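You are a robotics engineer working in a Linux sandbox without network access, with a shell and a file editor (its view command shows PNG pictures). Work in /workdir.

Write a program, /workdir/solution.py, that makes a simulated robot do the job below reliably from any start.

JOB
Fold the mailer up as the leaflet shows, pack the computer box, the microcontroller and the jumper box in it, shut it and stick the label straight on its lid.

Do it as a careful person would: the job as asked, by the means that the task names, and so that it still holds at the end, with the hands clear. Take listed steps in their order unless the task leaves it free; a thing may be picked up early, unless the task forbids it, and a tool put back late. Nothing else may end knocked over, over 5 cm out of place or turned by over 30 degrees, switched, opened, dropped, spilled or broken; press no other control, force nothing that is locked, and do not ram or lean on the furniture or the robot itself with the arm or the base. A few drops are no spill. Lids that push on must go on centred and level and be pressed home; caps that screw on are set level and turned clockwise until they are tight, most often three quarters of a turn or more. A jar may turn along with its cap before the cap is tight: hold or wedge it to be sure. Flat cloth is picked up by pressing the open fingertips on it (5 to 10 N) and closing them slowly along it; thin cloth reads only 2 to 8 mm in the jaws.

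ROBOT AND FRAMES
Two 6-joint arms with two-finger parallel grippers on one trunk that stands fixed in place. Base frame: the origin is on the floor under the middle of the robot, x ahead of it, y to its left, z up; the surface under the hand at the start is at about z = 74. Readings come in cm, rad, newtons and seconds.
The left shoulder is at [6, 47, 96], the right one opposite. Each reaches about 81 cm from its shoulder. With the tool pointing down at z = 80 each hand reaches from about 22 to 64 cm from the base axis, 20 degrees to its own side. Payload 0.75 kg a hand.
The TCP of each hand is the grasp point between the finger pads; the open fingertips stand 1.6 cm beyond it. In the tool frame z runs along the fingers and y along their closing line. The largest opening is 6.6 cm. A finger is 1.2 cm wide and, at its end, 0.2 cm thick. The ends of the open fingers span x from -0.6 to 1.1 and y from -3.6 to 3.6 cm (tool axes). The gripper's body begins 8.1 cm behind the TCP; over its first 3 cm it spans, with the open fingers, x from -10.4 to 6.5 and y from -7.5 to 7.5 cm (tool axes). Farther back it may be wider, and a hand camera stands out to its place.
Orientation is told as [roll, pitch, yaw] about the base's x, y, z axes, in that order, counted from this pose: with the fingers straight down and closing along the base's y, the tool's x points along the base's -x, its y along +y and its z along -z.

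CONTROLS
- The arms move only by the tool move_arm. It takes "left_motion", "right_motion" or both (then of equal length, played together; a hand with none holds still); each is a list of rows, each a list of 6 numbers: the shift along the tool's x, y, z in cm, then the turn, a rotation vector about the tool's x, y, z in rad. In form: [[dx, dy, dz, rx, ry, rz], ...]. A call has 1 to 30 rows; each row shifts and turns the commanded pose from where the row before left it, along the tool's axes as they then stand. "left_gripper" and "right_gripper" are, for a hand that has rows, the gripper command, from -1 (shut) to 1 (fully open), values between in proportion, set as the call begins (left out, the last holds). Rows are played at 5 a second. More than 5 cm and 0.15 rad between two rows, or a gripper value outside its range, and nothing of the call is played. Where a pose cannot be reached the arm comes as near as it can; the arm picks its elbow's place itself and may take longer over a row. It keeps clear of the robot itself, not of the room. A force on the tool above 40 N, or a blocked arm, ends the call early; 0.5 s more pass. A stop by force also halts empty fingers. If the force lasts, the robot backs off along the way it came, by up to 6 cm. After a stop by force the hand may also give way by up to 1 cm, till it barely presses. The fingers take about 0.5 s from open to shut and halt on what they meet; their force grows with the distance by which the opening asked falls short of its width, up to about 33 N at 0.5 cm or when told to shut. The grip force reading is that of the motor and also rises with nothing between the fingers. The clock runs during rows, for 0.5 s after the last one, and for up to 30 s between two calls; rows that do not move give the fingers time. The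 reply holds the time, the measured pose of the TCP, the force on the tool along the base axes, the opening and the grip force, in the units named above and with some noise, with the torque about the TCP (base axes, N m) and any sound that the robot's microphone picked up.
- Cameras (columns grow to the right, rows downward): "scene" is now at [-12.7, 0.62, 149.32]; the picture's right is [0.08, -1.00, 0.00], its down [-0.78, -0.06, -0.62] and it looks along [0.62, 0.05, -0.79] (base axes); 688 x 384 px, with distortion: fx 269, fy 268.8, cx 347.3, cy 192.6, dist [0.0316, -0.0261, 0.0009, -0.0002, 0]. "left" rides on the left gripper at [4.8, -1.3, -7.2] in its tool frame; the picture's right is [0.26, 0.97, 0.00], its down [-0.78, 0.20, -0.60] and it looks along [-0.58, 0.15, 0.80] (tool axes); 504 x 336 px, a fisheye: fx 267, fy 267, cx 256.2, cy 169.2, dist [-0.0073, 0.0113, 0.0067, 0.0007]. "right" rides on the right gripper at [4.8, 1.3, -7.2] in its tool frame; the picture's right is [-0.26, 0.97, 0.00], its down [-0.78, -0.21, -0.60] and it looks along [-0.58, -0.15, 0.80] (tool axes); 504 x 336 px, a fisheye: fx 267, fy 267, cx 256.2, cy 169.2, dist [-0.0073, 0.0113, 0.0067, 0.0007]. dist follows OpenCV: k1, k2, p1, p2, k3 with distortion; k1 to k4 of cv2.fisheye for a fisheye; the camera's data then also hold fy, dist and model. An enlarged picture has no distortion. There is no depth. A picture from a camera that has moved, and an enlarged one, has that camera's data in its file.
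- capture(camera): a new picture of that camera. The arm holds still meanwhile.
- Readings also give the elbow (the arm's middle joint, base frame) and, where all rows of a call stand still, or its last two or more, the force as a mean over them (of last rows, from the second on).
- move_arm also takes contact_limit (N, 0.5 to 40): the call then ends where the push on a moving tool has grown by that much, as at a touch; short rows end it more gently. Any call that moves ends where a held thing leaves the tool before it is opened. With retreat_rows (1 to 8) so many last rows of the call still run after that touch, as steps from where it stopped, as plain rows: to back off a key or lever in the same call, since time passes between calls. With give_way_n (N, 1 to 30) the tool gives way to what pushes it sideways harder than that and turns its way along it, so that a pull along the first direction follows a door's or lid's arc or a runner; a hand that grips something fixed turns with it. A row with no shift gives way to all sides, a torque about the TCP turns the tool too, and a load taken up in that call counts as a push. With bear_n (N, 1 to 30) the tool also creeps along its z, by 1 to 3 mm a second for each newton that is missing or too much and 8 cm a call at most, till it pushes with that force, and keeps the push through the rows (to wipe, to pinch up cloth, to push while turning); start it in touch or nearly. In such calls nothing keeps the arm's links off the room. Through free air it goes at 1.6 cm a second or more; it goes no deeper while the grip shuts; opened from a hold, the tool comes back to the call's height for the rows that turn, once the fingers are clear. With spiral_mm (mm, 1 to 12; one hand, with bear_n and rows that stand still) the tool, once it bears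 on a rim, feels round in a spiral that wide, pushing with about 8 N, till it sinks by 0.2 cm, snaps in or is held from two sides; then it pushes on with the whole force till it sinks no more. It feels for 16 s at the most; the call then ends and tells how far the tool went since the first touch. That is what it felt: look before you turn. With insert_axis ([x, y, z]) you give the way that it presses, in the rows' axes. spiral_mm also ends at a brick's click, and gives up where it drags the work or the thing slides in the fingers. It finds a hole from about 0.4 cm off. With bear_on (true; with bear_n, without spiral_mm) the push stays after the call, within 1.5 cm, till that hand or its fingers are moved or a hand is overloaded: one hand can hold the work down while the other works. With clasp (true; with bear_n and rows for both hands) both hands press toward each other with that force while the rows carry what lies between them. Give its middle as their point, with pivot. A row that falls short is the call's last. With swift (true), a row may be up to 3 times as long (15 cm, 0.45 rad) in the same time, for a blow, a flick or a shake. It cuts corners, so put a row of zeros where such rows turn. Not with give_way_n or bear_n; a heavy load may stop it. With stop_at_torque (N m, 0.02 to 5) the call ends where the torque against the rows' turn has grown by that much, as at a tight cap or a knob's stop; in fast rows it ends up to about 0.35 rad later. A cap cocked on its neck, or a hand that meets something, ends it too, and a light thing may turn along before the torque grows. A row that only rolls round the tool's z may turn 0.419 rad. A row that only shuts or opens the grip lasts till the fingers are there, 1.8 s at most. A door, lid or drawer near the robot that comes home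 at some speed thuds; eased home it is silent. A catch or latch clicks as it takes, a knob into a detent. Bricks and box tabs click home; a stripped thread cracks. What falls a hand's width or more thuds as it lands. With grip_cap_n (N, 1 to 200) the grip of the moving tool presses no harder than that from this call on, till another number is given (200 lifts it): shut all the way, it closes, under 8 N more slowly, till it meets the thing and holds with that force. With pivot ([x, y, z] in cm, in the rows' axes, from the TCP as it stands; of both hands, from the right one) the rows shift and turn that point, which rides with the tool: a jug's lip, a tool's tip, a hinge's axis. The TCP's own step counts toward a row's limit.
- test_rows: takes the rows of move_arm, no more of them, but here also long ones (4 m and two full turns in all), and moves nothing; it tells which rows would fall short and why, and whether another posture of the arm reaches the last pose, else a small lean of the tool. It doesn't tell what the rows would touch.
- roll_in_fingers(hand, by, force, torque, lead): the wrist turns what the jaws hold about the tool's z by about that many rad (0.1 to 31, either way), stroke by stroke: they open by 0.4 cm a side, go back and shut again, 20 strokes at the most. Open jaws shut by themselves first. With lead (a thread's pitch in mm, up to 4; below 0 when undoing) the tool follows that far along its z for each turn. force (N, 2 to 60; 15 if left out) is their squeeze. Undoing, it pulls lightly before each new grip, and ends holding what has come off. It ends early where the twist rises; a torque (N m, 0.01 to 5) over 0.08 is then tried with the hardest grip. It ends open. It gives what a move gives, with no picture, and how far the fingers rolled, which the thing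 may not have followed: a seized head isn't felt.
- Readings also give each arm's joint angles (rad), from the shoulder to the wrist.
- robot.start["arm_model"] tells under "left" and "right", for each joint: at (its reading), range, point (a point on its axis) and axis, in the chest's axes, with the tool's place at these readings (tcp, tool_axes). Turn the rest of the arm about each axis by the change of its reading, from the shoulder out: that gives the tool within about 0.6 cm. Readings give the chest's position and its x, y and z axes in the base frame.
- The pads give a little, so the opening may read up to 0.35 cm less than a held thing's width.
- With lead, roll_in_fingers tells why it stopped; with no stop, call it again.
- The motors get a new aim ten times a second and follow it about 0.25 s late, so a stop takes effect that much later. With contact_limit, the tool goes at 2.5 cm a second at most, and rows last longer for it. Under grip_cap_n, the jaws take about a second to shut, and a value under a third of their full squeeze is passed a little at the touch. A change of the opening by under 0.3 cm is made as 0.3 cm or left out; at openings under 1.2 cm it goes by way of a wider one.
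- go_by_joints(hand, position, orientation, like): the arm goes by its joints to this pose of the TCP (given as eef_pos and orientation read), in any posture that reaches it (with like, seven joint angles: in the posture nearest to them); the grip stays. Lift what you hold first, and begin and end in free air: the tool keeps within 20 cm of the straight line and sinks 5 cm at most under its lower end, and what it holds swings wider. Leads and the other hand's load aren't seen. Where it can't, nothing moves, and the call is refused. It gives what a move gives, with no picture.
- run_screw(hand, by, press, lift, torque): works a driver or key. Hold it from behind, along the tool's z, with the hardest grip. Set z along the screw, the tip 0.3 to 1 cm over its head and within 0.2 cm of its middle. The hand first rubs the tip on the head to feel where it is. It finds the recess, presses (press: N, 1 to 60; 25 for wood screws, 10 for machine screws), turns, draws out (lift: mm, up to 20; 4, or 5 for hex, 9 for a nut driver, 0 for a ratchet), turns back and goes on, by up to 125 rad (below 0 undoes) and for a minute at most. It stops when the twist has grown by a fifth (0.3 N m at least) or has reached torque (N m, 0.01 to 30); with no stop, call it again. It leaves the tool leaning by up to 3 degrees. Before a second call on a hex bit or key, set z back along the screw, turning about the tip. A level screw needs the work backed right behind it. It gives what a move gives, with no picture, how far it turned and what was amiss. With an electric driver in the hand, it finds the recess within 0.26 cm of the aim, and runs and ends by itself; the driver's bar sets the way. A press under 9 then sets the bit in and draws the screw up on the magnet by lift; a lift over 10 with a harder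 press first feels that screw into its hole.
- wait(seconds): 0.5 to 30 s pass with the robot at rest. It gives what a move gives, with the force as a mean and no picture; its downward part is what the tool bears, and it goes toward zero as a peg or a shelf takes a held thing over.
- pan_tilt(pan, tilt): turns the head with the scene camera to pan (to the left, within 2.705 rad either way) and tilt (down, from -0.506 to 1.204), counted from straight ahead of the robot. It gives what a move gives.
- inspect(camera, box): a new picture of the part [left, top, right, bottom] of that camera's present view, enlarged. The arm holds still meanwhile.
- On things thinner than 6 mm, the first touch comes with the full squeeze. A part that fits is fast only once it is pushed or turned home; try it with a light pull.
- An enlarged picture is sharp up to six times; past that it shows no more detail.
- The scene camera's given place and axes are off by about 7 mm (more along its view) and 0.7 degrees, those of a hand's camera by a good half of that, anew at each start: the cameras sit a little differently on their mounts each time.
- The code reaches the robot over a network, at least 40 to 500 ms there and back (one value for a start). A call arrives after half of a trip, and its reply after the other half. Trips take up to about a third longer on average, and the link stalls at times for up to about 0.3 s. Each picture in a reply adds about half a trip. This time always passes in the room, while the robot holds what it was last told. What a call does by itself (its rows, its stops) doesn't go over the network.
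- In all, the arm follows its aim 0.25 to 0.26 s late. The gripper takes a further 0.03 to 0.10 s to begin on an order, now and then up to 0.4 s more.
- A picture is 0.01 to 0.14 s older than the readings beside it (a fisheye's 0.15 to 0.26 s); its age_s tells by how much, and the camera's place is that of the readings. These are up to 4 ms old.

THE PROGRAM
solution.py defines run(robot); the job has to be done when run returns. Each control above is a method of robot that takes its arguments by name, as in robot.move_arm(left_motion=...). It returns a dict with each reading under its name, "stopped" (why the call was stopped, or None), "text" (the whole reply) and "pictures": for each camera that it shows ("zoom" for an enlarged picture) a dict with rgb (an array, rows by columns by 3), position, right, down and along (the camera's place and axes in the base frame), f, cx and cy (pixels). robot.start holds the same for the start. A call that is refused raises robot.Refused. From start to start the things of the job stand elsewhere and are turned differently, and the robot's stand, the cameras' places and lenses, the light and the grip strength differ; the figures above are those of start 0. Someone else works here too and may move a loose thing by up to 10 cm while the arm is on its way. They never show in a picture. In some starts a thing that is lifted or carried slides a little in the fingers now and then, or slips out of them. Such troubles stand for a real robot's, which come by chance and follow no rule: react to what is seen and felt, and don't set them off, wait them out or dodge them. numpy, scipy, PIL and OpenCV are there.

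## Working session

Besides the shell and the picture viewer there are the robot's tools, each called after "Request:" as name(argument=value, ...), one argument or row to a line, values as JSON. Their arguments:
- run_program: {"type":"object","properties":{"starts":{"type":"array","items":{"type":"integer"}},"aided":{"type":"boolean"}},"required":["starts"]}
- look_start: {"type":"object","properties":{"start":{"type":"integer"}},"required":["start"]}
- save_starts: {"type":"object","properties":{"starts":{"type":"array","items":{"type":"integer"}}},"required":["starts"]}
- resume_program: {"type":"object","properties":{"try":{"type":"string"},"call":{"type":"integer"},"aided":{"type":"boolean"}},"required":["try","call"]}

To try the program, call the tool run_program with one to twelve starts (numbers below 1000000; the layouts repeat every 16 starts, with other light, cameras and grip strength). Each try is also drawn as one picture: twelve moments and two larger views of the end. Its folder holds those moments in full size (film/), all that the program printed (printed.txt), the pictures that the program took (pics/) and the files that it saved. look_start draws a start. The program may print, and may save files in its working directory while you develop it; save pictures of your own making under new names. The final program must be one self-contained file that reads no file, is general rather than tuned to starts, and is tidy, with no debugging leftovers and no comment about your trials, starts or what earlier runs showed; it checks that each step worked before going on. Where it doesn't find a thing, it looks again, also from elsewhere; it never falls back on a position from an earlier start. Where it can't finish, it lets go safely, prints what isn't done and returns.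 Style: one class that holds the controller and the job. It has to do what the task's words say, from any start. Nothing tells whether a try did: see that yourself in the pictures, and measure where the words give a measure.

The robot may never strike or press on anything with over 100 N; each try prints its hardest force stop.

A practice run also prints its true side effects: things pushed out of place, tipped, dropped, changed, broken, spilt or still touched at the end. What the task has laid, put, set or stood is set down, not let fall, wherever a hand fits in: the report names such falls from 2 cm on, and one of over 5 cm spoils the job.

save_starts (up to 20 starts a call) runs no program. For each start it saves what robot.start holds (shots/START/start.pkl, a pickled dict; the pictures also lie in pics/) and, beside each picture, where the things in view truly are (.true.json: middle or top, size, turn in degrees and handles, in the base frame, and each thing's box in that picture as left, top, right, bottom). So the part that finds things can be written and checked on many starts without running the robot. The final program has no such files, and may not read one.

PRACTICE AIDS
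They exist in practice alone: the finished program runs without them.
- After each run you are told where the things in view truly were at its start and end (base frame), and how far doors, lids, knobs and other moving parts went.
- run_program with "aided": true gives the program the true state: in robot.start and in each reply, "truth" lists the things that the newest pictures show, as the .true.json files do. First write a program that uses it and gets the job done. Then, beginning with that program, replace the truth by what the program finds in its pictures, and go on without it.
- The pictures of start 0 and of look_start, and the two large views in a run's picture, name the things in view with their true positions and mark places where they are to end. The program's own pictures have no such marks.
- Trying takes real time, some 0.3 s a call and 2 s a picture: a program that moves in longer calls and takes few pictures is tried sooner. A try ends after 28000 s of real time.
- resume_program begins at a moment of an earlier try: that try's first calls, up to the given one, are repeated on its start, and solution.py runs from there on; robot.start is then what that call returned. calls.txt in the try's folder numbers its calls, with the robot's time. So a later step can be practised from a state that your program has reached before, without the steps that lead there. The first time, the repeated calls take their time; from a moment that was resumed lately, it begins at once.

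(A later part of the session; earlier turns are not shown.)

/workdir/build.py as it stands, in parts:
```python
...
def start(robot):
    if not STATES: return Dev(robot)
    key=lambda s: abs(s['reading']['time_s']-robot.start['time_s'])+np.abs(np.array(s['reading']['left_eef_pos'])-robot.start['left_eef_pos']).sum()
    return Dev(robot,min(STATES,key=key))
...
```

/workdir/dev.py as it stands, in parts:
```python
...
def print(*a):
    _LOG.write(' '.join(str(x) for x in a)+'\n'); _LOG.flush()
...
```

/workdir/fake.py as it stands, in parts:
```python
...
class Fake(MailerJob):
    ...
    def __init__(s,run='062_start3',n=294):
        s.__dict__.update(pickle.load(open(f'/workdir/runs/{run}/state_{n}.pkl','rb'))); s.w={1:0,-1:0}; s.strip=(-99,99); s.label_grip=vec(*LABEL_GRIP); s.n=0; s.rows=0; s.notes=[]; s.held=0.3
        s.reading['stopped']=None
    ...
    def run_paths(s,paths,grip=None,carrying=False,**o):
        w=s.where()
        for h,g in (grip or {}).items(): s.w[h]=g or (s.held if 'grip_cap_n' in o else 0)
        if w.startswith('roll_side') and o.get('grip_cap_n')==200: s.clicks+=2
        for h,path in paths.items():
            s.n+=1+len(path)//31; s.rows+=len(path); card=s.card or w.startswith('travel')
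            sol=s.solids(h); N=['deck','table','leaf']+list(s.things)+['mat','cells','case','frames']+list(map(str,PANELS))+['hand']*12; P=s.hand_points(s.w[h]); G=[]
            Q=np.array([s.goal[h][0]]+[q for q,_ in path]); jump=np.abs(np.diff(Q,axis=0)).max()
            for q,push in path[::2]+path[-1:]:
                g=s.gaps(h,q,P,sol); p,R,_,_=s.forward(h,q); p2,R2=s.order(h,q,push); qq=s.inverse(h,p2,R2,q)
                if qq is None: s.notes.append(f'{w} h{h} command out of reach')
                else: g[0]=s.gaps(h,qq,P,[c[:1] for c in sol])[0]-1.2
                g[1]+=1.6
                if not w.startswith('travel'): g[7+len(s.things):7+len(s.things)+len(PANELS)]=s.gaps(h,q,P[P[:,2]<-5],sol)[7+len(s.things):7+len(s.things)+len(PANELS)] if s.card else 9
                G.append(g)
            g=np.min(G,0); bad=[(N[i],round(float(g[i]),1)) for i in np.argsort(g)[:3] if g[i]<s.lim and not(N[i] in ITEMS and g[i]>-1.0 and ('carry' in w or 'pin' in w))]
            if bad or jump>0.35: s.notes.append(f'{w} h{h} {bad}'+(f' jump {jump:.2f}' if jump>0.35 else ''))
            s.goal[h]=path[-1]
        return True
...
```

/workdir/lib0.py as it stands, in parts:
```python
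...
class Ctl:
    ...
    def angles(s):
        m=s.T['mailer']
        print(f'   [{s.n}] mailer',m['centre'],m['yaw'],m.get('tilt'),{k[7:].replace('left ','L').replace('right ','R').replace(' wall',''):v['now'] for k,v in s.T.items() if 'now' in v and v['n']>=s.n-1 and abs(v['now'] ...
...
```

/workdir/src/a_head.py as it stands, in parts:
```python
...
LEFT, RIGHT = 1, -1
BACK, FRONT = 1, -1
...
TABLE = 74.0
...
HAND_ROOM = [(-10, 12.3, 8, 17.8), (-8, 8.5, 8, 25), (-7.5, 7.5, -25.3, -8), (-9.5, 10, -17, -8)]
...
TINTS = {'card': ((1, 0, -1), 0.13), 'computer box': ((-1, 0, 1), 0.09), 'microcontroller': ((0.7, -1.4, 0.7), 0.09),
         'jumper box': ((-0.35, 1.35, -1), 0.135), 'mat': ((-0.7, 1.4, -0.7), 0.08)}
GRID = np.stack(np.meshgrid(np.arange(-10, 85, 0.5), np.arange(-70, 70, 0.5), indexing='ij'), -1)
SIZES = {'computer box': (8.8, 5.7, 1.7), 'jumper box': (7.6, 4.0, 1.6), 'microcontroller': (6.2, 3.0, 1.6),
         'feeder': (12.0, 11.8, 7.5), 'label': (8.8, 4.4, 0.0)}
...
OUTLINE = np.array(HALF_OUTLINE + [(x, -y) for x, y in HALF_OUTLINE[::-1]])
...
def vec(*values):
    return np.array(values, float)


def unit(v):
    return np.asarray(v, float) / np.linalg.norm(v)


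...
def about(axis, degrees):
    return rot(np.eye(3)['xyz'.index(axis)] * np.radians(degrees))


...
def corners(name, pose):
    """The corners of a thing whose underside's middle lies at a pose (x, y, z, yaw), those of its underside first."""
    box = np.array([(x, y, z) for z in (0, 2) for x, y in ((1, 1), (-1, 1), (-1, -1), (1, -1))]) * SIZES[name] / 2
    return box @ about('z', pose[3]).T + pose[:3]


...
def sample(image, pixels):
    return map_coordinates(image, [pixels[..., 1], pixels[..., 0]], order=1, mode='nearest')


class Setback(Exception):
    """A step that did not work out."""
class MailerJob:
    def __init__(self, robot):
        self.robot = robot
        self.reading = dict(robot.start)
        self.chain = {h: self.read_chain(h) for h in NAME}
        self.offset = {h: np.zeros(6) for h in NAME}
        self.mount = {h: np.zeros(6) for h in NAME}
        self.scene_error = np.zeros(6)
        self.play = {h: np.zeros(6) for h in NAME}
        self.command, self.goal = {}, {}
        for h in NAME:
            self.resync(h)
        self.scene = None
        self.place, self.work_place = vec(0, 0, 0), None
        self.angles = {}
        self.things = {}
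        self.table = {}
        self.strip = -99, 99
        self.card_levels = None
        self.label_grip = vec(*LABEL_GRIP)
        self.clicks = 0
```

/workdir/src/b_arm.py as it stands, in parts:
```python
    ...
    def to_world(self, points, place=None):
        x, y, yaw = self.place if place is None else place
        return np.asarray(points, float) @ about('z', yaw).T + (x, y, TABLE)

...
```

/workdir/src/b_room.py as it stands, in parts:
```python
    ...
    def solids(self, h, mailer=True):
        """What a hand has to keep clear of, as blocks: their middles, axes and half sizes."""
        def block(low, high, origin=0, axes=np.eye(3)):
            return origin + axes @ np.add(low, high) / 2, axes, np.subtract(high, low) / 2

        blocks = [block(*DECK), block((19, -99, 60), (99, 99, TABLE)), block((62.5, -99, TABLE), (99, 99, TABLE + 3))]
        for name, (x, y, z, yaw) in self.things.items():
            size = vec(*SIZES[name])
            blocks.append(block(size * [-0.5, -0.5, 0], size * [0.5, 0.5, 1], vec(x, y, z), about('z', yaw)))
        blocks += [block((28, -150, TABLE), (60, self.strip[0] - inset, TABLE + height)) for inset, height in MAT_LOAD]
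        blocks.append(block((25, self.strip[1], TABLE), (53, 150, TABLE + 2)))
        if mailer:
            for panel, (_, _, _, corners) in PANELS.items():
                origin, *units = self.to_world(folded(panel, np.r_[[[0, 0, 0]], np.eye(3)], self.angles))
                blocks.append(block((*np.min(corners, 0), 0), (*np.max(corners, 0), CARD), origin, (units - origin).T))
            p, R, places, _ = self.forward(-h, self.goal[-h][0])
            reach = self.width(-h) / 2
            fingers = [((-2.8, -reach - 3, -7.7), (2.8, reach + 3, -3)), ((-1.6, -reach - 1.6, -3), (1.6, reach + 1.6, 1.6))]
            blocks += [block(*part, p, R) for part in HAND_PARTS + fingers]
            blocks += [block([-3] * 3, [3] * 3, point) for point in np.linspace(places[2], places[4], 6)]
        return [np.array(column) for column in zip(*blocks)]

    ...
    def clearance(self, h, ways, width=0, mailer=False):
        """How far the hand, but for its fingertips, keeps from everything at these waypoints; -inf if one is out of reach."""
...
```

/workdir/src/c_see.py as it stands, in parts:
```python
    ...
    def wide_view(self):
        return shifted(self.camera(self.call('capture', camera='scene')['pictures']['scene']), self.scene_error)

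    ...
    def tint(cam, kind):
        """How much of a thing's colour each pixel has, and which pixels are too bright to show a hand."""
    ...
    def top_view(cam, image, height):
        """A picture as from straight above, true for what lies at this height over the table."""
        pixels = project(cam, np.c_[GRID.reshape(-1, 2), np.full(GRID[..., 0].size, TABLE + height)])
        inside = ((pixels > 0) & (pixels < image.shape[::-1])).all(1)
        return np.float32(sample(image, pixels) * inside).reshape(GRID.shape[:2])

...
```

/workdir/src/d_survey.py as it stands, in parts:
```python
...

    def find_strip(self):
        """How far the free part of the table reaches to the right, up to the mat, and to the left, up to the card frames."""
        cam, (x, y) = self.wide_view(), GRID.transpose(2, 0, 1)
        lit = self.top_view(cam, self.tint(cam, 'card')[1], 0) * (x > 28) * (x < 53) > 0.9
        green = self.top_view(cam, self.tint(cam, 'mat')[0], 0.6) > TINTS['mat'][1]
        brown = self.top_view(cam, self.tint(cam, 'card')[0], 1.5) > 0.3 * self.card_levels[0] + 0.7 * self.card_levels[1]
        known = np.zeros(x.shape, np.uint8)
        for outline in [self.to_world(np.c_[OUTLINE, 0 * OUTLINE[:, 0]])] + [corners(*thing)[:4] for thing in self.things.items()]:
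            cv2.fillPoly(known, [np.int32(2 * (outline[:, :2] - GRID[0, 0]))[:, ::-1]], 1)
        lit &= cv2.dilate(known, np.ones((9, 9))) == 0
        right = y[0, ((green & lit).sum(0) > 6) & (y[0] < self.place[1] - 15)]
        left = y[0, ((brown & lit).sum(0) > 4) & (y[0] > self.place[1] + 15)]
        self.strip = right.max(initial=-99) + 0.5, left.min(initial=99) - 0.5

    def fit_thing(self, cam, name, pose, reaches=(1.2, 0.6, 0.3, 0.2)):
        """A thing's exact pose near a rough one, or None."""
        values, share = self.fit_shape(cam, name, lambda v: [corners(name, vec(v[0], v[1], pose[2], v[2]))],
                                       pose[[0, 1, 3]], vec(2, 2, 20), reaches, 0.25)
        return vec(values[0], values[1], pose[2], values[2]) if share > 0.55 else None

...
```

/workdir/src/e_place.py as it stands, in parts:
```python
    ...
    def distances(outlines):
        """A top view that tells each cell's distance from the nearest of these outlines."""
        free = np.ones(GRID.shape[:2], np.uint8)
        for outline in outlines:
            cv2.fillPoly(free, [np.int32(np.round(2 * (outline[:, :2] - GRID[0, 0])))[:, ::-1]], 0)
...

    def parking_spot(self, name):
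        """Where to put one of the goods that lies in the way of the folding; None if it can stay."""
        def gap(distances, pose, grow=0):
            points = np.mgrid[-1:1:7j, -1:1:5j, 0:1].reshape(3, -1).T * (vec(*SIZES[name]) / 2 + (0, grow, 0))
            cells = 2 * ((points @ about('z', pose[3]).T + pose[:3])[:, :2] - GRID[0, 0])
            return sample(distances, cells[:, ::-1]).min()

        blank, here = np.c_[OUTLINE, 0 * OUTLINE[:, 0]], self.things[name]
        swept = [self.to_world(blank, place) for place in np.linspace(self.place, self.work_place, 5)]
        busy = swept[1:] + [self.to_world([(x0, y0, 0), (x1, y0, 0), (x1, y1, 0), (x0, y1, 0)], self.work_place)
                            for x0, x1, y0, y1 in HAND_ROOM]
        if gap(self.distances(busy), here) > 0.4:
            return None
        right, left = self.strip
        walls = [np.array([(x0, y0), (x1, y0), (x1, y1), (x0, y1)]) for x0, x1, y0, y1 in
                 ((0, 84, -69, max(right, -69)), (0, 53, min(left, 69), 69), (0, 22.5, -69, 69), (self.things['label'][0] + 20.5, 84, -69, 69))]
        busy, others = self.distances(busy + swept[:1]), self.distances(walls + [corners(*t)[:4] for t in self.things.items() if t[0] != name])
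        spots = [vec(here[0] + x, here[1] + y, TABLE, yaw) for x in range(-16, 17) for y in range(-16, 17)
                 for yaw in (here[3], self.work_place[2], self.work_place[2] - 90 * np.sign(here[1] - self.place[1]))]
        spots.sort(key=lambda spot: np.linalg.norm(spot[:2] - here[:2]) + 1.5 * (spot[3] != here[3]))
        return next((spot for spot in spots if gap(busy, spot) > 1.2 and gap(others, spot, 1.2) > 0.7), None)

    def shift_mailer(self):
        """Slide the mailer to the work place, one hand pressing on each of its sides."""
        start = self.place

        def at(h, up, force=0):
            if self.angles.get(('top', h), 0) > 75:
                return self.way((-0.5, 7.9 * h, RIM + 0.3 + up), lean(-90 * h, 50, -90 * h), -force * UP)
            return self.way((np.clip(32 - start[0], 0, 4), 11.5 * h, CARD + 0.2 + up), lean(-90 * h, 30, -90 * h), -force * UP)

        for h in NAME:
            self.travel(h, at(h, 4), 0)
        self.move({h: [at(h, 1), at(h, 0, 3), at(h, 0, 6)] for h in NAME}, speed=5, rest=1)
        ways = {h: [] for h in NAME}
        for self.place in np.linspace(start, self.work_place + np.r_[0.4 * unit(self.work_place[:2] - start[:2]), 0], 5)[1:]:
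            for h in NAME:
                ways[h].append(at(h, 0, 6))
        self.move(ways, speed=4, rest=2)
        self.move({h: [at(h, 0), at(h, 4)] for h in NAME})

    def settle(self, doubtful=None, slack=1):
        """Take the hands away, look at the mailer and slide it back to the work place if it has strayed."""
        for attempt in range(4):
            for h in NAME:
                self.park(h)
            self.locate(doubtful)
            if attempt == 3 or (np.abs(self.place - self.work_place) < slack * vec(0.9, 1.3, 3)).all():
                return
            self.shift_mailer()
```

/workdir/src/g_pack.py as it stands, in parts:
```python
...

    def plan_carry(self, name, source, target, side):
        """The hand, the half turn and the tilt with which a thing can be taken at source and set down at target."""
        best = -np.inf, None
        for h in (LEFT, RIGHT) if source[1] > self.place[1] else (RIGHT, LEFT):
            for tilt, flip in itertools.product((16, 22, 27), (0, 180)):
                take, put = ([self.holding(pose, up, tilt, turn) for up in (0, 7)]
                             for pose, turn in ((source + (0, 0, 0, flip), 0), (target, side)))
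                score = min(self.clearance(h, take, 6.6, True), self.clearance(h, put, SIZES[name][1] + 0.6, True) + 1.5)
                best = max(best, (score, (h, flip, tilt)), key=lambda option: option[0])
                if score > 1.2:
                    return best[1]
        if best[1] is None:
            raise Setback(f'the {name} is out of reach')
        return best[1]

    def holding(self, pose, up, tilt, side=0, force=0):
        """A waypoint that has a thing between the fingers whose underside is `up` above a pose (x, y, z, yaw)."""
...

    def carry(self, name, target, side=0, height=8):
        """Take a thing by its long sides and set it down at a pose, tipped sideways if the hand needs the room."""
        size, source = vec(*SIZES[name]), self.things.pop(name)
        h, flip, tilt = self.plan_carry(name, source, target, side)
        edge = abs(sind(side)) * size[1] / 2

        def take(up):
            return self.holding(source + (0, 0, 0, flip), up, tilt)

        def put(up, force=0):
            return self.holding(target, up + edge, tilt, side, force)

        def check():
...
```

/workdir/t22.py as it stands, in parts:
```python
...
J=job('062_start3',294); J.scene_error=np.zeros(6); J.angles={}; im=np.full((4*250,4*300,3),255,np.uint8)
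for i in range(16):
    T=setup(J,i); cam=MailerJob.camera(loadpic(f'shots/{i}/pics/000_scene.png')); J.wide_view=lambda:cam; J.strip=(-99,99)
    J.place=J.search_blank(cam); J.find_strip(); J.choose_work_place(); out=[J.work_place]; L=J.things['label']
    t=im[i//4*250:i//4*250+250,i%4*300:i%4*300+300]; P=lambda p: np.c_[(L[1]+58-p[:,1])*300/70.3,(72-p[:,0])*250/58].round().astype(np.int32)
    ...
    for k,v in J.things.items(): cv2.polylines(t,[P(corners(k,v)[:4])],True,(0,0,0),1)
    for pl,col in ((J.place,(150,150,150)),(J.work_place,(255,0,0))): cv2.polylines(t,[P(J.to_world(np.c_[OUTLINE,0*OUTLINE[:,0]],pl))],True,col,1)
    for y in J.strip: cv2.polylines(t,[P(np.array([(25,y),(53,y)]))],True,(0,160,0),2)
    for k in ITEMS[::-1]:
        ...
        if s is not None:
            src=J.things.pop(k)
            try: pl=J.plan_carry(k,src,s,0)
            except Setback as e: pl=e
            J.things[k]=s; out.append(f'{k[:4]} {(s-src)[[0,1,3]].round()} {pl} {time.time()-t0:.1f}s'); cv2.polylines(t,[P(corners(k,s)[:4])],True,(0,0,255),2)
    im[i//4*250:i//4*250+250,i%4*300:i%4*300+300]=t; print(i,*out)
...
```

View /workdir/tmp/b.png

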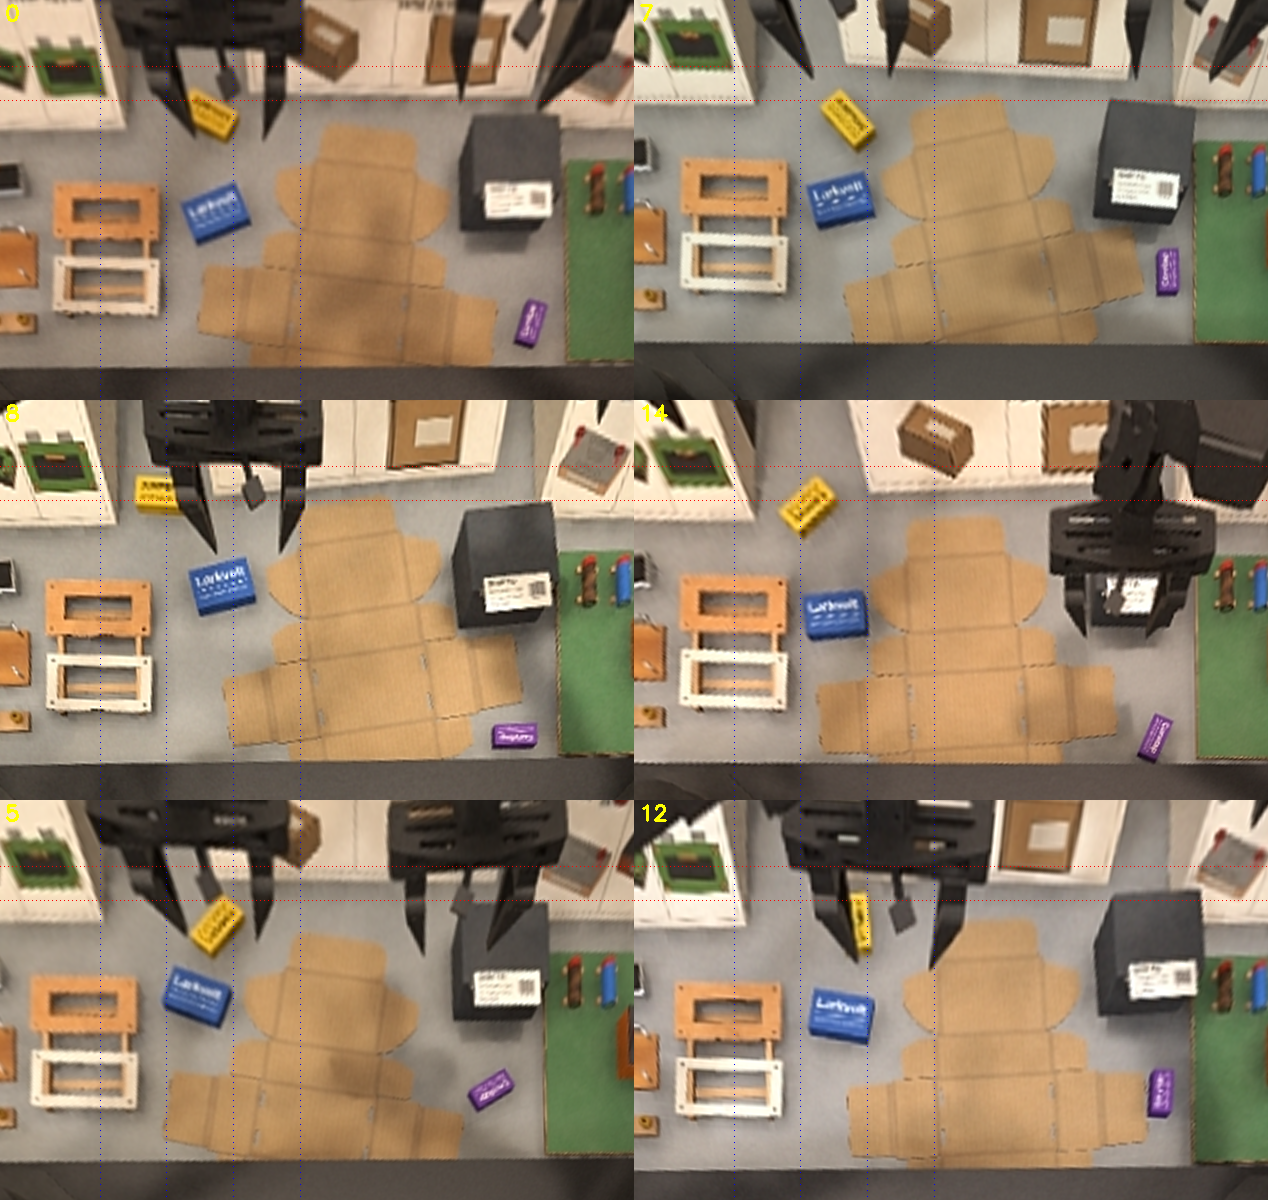

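```bash
cd /workdir; cat t17.py; python3 - <<'E'
import re
p='src/d_survey.py'; s=open(p).read()
a=s.index('    def find_strip(self):'); b=s.index('    def fit_thing(')
s=s[:a]+'''    def find_strip(self):
        """How far the free part of the table reaches: right to the mat, left to the card frames and ahead to the leaflet."""
        cam, (x, y) = self.wide_view(), GRID.transpose(2, 0, 1)
        known = np.zeros(x.shape, np.uint8)
        for outline in [self.to_world(np.c_[OUTLINE, 0 * OUTLINE[:, 0]])] + [corners(*thing)[:4] for thing in self.things.items()]:
            cv2.fillPoly(known, [np.int32(2 * (outline[:, :2] - GRID[0, 0]))[:, ::-1]], 1)
        open_table = (self.top_view(cam, self.tint(cam, 'card')[1], 0) > 0.9) & (cv2.dilate(known, np.ones((7, 7))) == 0)
        beside, ahead = open_table & (x > 28) & (x < 53), open_table & (x > 52) & (np.abs(y - self.things['label'][1] - 28) < 15)
        green = self.top_view(cam, self.tint(cam, 'mat')[0], 0.6) > TINTS['mat'][1]
        brown = self.top_view(cam, self.tint(cam, 'card')[0], 1.5) > 0.3 * self.card_levels[0] + 0.7 * self.card_levels[1]
        light = self.top_view(cam, cam['maps']['light'], 0)
        white = light > 1.18 * np.percentile(light[ahead & (x < 60)], 80)
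        right = y[0, ((green & beside).sum(0) > 6) & (y[0] < self.place[1] - 15)]
        left = y[0, ((brown & beside).sum(0) > 4) & (y[0] > self.place[1] + 15)]
        back = x[((white & ahead).sum(1) > 8) & (x[:, 0] > 60), 0]
        self.strip = right.max(initial=-99) + 0.5, left.min(initial=99) - 0.5, back.min(initial=75) - 0.5

'''+s[b:]
open(p,'w').write(s)
p='src/a_head.py'; s=open(p).read(); s=s.replace("self.strip = -99, 99","self.strip = -99, 99, 75"); open(p,'w').write(s)
p='src/b_room.py'; s=open(p).read(); s=s.replace(", block((62.5, -99, TABLE), (99, 99, TABLE + 3))]","]"); open(p,'w').write(s)
p='fake.py'; s=open(p).read(); s=s.replace("s.strip=(-99,99)","s.strip=(-99,99,75)").replace("['deck','table','leaf']","['deck','table']").replace("7+len(s.things)","6+len(s.things)"); open(p,'w').write(s)

p='src/e_place.py'; s=open(p).read()
a=s.index('    def parking_spot('); b=s.index('    def shift_mailer(')
s=s[:a]+'''    def wanted_place(self):
        """The work place, or as near to it as the leaflet lets the blank lie while its lid is still flat on the table."""
        x, y, yaw = self.work_place
        return vec(x if self.angles.get(('wall', BACK)) else min(x, self.strip[2] - 29.8), y, yaw)

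    def parking_spots(self, name, ignored=None, reserved=()):
        """Places for one of the goods out of the way of the folding, the best first; none if it can stay."""
        def gaps(outlines, spots, fingers=0):
            points = np.mgrid[-1:1:9j, -1:1:7j, 0:1].reshape(3, -1).T * vec(*SIZES[name]) / 2
            points = np.r_[points, [(x, side * (SIZES[name][1] / 2 + fingers), 0) for x in (-1, 0, 1) for side in (1, -1)]]
            cells = np.array([2 * ((points @ about('z', spot[3]).T + spot[:3])[:, :2] - GRID[0, 0]) for spot in spots])
            return sample(self.distances(outlines), cells[..., ::-1]).min(1)

        def field(x0, x1, y0, y1):
            return np.array([(x0, y0, 0), (x1, y0, 0), (x1, y1, 0), (x0, y1, 0)])

        blank, here, (right, left, back) = np.c_[OUTLINE, 0 * OUTLINE[:, 0]], self.things[name], self.strip
        swept = [self.to_world(blank, place) for place in np.linspace(self.place, self.wanted_place(), 5)]
        busy = swept[1:] + [self.to_world(field(*room), self.work_place) for room in HAND_ROOM] + list(reserved)
        if gaps(busy, [here])[0] > 0.3:
            return []
        others = [corners(*thing)[:4] for thing in self.things.items() if thing[0] not in (name, ignored)]
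        others += [field(0, 84, -69, max(right, -69)), field(0, self.things['label'][0] + 9, min(left, 69), 69),
                   field(0, 84, min(left + 3, 69), 69), field(0, 22.5, -69, 69), field(back, 84, -69, 69)]
        spots = np.array([(here[0] + x / 2, here[1] + y / 2, TABLE, yaw) for x in range(-24, 29, 1) for y in range(-32, 33, 2)
                          for yaw in (here[3], self.work_place[2], self.work_place[2] - 90 * np.sign(here[1] - self.place[1]))])
        room = np.minimum(np.minimum(gaps(busy + swept[:1], spots), gaps(others, spots, 1.2) + 0.3), 1.3)
        cost = 0.035 * np.linalg.norm(spots[:, :2] - here[:2], axis=1) + 0.05 * (spots[:, 3] != here[3])
        return [spots[i] for i in np.argsort(cost - room)[:40] if room[i] > 0.2]

    def parking_spot(self, name):
        """Where to put one of the goods, or None. The jumper box also makes way for the computer box."""
        reserved = []
        if name == 'jumper box':
            for spot in self.parking_spots('computer box', name)[:1]:
                reserved.append(corners('computer box', np.r_[0, 0, 0, spot[3]])[:4] * 1.35 + spot[:3])
        for spot in self.parking_spots(name, reserved=reserved):
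            if self.plan_carry(name, self.things[name], spot, 0):
                return spot

'''+s[b:]
s=s.replace('''        start = self.place

        def at(h, up''','''        start, end = self.place, self.wanted_place()

        def at(h, up''').replace("np.linspace(start, self.work_place + np.r_[0.4 * unit(self.work_place[:2] - start[:2]), 0], 5)","np.linspace(start, end + np.r_[0.4 * unit(end[:2] - start[:2]), 0], 5)").replace("np.abs(self.place - self.work_place)","np.abs(self.place - self.wanted_place())")
open(p,'w').write(s)

p='src/g_pack.py'; s=open(p).read()
s=s.replace('''set down at target."""
        best = -np.inf, None
''','''set down at target, or None."""
        best, things = (-np.inf, None), self.things
        self.things = {other: pose for other, pose in things.items() if other != name}
''').replace('''                if score > 1.2:
                    return best[1]
        if best[1] is None:
            raise Setback(f'the {name} is out of reach')
        return best[1]
''','''                if best[0] > 1.2:
                    break
            if best[0] > 1.2:
                break
        self.things = things
        return best[1]
''')
s=s.replace('''        best, things = (-np.inf, None), self.things
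        self.things = {other: pose for other, pose in things.items() if other != name}
        for h in (LEFT, RIGHT) if source[1] > self.place[1] else (RIGHT, LEFT):
            for tilt, flip in itertools.product((16, 22, 27), (0, 180)):
                take, put = ([self.holding(pose, up, tilt, turn) for up in (0, 7)]
                             for pose, turn in ((source + (0, 0, 0, flip), 0), (target, side)))
                score = min(self.clearance(h, take, 6.6, True), self.clearance(h, put, SIZES[name][1] + 0.6, True) + 1.5)
                best = max(best, (score, (h, flip, tilt)), key=lambda option: option[0])
                if best[0] > 1.2:
                    break
            if best[0] > 1.2:
                break
        self.things = things
        return best[1]
''','''        best, source = (-np.inf, None), self.things.pop(name)
        hands = (LEFT, RIGHT) if source[1] > self.place[1] else (RIGHT, LEFT)
        for h, tilt, flip in itertools.product(hands, (16, 22, 27), (0, 180)):
            take, put = ([self.holding(pose, up, tilt, turn) for up in (0, 7)]
                         for pose, turn in ((source + (0, 0, 0, flip), 0), (target + (0, 0, 0, flip * free), side)))
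            score = min(self.clearance(h, take, 6.6, True), self.clearance(h, put, SIZES[name][1] + 0.6, True) + 1.5)
            best = max(best, (score, (h, flip, tilt)), key=lambda option: option[0])
            if score > 1.2:
                break
        self.things[name] = source
        return best[1]
''').replace("(target + (0, 0, 0, flip * free), side)","(target, side)").replace("def plan_carry(self, name, source, target, side):","def plan_carry(self, name, target, side=0):").replace("can be taken at source and set down at target, or None","can be taken and set down at a target, or None")
s=s.replace('''        size, source = vec(*SIZES[name]), self.things.pop(name)
        h, flip, tilt = self.plan_carry(name, source, target, side)
''','''        plan = self.plan_carry(name, target, side)
        if plan is None:
            raise Setback(f'the {name} is out of reach')
        (h, flip, tilt), size, source = plan, vec(*SIZES[name]), self.things.pop(name)
''')
open(p,'w').write(s)
p='src/e_place.py'; s=open(p).read()
s=s.replace('''        for spot in self.parking_spots(name, reserved=reserved):
            if self.plan_carry(name, self.things[name], spot, 0):
                return spot
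''','''        spots = (spot + (0, 0, 0, flip) for spot in self.parking_spots(name, reserved=reserved) for flip in (0, 180))
        return next((spot for spot in spots if self.plan_carry(name, spot)), None)
''')
open(p,'w').write(s)
p='t22.py'; s=open(p).read()
s=s.replace("J.strip=(-99,99)","J.strip=(-99,99,75)").replace("out=[J.work_place]","out=[J.wanted_place(),J.strip[2]-J.things['label'][0].round()]").replace("for y in J.strip:","cv2.polylines(t,[P(np.array([(J.strip[2],L[1]),(J.strip[2],L[1]+55)]))],True,(0,160,0),2)\n    for y in J.strip[:2]:").replace("(J.work_place,(255,0,0))","(J.wanted_place(),(255,0,0))")
s=s.replace("""            src=J.things.pop(k)
            try: pl=J.plan_carry(k,src,s,0)
            except Setback as e: pl=e
""","""            src=J.things[k]; pl=J.plan_carry(k,s)
""")
open(p,'w').write(s)
E
OMP_NUM_THREADS=1 python3 t22.py
```

```text
from fake import *
from multiprocessing import Pool
class Quick(Fake):
    def run_paths(s,paths,grip=None,carrying=False,**o):
        for h,g in (grip or {}).items(): s.w[h]=g or (s.held if 'grip_cap_n' in o else 0)
        if o.get('grip_cap_n')==200: s.clicks+=2
        for h,path in paths.items():
            if not s.where().startswith('travel'):
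                Q=np.array([s.goal[h][0]]+[q for q,_ in path]); s.jmp=max(s.jmp,np.abs(np.diff(Q,axis=0)).max())
                sol=s.solids(h,False); P=s.hand_points(s.w[h])
                for q,push in path[::4]+path[-1:]:
                    g=s.gaps(h,q,P,sol); p2,R2=s.order(h,q,push); qq=s.inverse(h,p2,R2,q)
                    if qq is None: s.oor=True
                    else: s.deck=min(s.deck,s.gaps(h,qq,P,[c[:1] for c in sol])[0])
                    s.feed=min(s.feed,g[3:].min())
            s.goal[h]=path[-1]
        return True
    def route(s,h,t,p): return [t]
W={('wall',1):86,('wall',-1):86}; E={('ear',e,h):90 for e in (1,-1) for h in (1,-1)}
S=lambda h:{(k,h):90 for k in('outer','top','inner')}; BOX={**W,**E,**S(1),**S(-1),('wall',1):90,('wall',-1):90}
OPS={'earB':({},lambda c:c.lift_ear(BACK)),'earF':({},lambda c:c.lift_ear(FRONT)),'wallB':({},lambda c:c.raise_wall(BACK,0)),'wallF':({('wall',1):86},lambda c:c.raise_wall(FRONT,0))}
for h,n in((1,'L'),(-1,'R')):
    OPS.update({'hold'+n:(W,lambda c,h=h:c.hold_floor(h)),'eB'+n:(W,lambda c,h=h:c.fold_ear(h,BACK)),'eF'+n:(W,lambda c,h=h:c.fold_ear(h,FRONT)),'raise'+n:({**W,**E},lambda c,h=h:c.raise_side(h)),
      'right'+n:({**W,**E},lambda c,h=h:c.right_walls(h)),'roll'+n:({**W,**E},lambda c,h=h:(c.roll_side(h),c.seat_side(h))),'goods'+n:(BOX,lambda c,h=h:c.hold_goods(h)),'wing'+n:(BOX,lambda c,h=h:c.fold_wing(h))})
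OPS.update({'wall':(BOX,lambda c:c.hold_wall(-1)),'tuck':(BOX,lambda c:c.crease_tuck()),'shut':({**BOX,'tuck':48},lambda c:c.shut_lid()),'lay':({**BOX,'lid':90,'tuck':90},lambda c:c.lay_label())})
def one(name):
    row=[]
    for yaw in YAWS:
        for y in YS:
            c=Quick(); c.angles=dict(OPS[name][0]); ly=y-25; c.things={'label':vec(41,ly,81.55,-90),'feeder':vec(47,ly,74,0)}; c.place=vec(X,y,yaw); c.jmp=0; c.deck=c.feed=9; c.oor=False
            try: OPS[name][1](c); row.append('O' if c.oor else 'j' if c.jmp>0.45 else 'd' if c.deck<0.8 else 'f' if c.feed<0 else '.')
            except Setback as e: row.append('X' if 'left' in str(e) else 'x')
        row.append('  ')
    return f'{name:7}'+''.join(row)
YS=(-8,-5,-2,1,4,7,10,13); YAWS=(-15,-10,-5,0,5); X=33.3
if __name__=='__main__':
    print(YS,YAWS)
    with Pool(2) as p: print(*p.map(one,sys.argv[1:] or list(OPS)),sep='\n')
0 [32.7 -1.3 -6. ] 21.5 comp [ 6.  3. 62.] (1, 0, 16) 0.3s
1 [34.2 -6.  -6. ] 21.0 jump [2. 0. 0.] (1, 0, 22) 0.6s micr [ 2. -2.  0.] (-1, 0, 16) 0.2s comp [2. 1. 0.] (1, 0, 16) 0.2s
2 [33.43  7.2  -6.  ] 22.0 jump [  4.  -2. -74.] (1, 180, 16) 0.5s comp [7. 0. 0.] (1, 0, 16) 0.2s
3 [34.2  4.2 -6. ] 24.0 comp [4. 0. 0.] (1, 0, 16) 0.3s
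4 [33.51  7.2  -6.  ] 22.5 jump [ 3.  0. 59.] (1, 0, 16) 0.5s micr [ -4. -10.   0.] (-1, 0, 16) 0.3s comp [7. 0. 0.] (1, 0, 16) 0.3s
5 [33.4  9.1 -6. ] 23.0 jump [  4.  -1. 180.] (1, 180, 16) 0.5s micr [   0.   -2. -128.] (-1, 180, 16) 0.3s comp [  4.   4. 104.] (1, 0, 16) 0.2s
6 [34.2  3.7 -6. ] 25.0 jump [2. 0. 0.] (1, 0, 16) 0.4s micr [  -2.   -5. -133.] (-1, 180, 16) 0.3s comp [4. 0. 0.] (1, 0, 16) 0.2s
7 [33.4  8.7 -6. ] 24.0 jump [ 4. -1. 42.] (1, 0, 16) 0.4s comp [8. 2. 0.] (1, 0, 16) 0.2s
8 [33.4 -1.3 -6. ] 22.5 micr [ 2. -2.  0.] (-1, 0, 22) 0.4s comp [4. 3. 0.] (1, 0, 16) 0.2s
9 [34.2  8.2 -6. ] 22.5 micr [-3. -9.  0.] (-1, 0, 16) 0.2s comp [1. 1. 0.] (1, 0, 16) 0.2s
10 [33.67 10.1  -6.  ] 24.0 jump [  4.  10. 180.] (1, 180, 16) 0.3s
11 [33.61  8.2  -6.  ] 23.5 jump [4. 0. 0.] (1, 0, 16) 0.5s micr [ 0. -7.  0.] (-1, 0, 16) 0.3s comp [6. 1. 0.] (1, 0, 16) 0.3s
12 [33.64 -6.   -6.  ] 30.5 comp [14.  6. 94.] (1, 0, 16) 0.2s
13 [34.2  8.2 -6. ] 18.0 micr [ 4. -2. 67.] (-1, 0, 16) 0.2s
14 [33.2 12.5 -6. ] 22.0 jump [  -0.   -9. -230.] (1, 180, 16) 0.5s comp [ 7.  1. 78.] (1, 0, 16) 0.3s
15 [34.07  4.7  -6.  ] 23.5 jump [  2.   0. 180.] (1, 180, 16) 0.5s comp [4. 2. 0.] (1, 0, 16) 0.3s
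```

View /workdir/tmp/b.png

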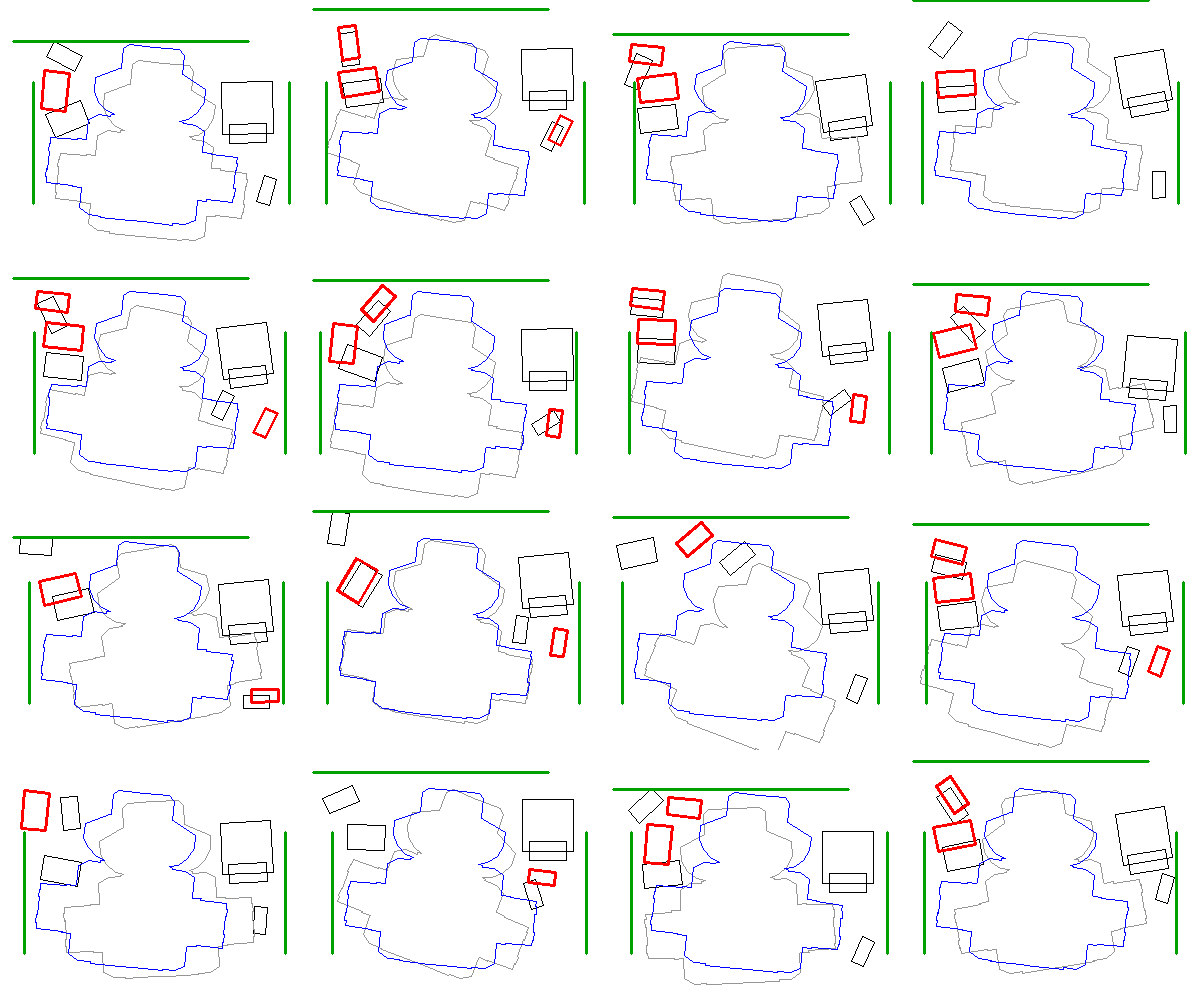

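```bash
cd /workdir; sed -i "s/(x\[:, 0\] > 60), 0\]/(x[:, 0] > self.things['label'][0] + 20), 0]/" src/d_survey.py; ls runs/072_start3 runs/072_start3/pics | head -30; python3 - <<'E'
import pickle
d=pickle.load(open('runs/072_start3/state_453.pkl','rb'))
for k,v in d['T'].items():
    if k.startswith('mailer') or k.startswith('label') or k.startswith('comp'): print(k,{a:b for a,b in v.items() if a not in('box','name')} if k in('mailer','mailer lid','label','computer box') else v.get('now'))
E
head -5 runs/072_start3/calls.txt | cut -c1-200
```

```text
runs/072_start3:
calls.txt
film
film.png
log.txt
pics
printed.txt
solution.py
state_453.pkl

runs/072_start3/pics:
515_zoom.json
515_zoom.png
516_zoom.json
516_zoom.png
520_zoom.json
520_zoom.png
522_zoom.json
522_zoom.png
524_zoom.json
524_zoom.png
526_zoom.json
526_zoom.png
529_zoom.json
529_zoom.png
531_zoom.json
531_zoom.png
535_zoom.json
535_zoom.png
537_zoom.json
mailer {'centre': [40.3, 0.6, 74.1], 'size': [17.6, 11.3, 0.3], 'yaw': -100.0, 'tilt': 0, 'foot_top_z': [74.0, 74.3], 'n': 450}
computer box {'centre': [35.2, 3.6, 75.1], 'size': [8.8, 5.7, 1.7], 'yaw': -10.0, 'tilt': 0, 'foot_top_z': [74.3, 76.0], 'n': 434}
mailer inside None
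label {'centre': [45.9, -22.8, 88.3], 'size': [8.8, 4.4, 0.0], 'yaw': -84.0, 'tilt': 36, 'foot_top_z': [85.7, 90.9], 'n': 453}
mailer left wall top 91.5
mailer left outer wall 89.6
mailer left inner wall 87.8
mailer left back ear 89.5
mailer left front ear 89.5
mailer right inner wall 85.8
mailer right wall top 93.5
mailer right outer wall 89.6
mailer left lid wing 89.0
mailer back wall 90.8
mailer right back ear 89.5
label feeder None
mailer right front ear 89.7
mailer right lid wing 97.7
mailer front wall 89.6
mailer lid {'centre': [40.4, 0.6, 80.2], 'moves': 'turns', 'axis': [-0.17, -0.99, 0.0], 'pivot': [45.8, -0.3, 80.4], 'now': 91.4, 'shut_open': [90.0, 0.0], 'n': 439}
mailer tuck flap 88.2
1 1.4 s go_by_joints
2 2.6 s go_by_joints
3 3.8 s pan_tilt
4 3.9 s capture
5 4.0 s inspect
```

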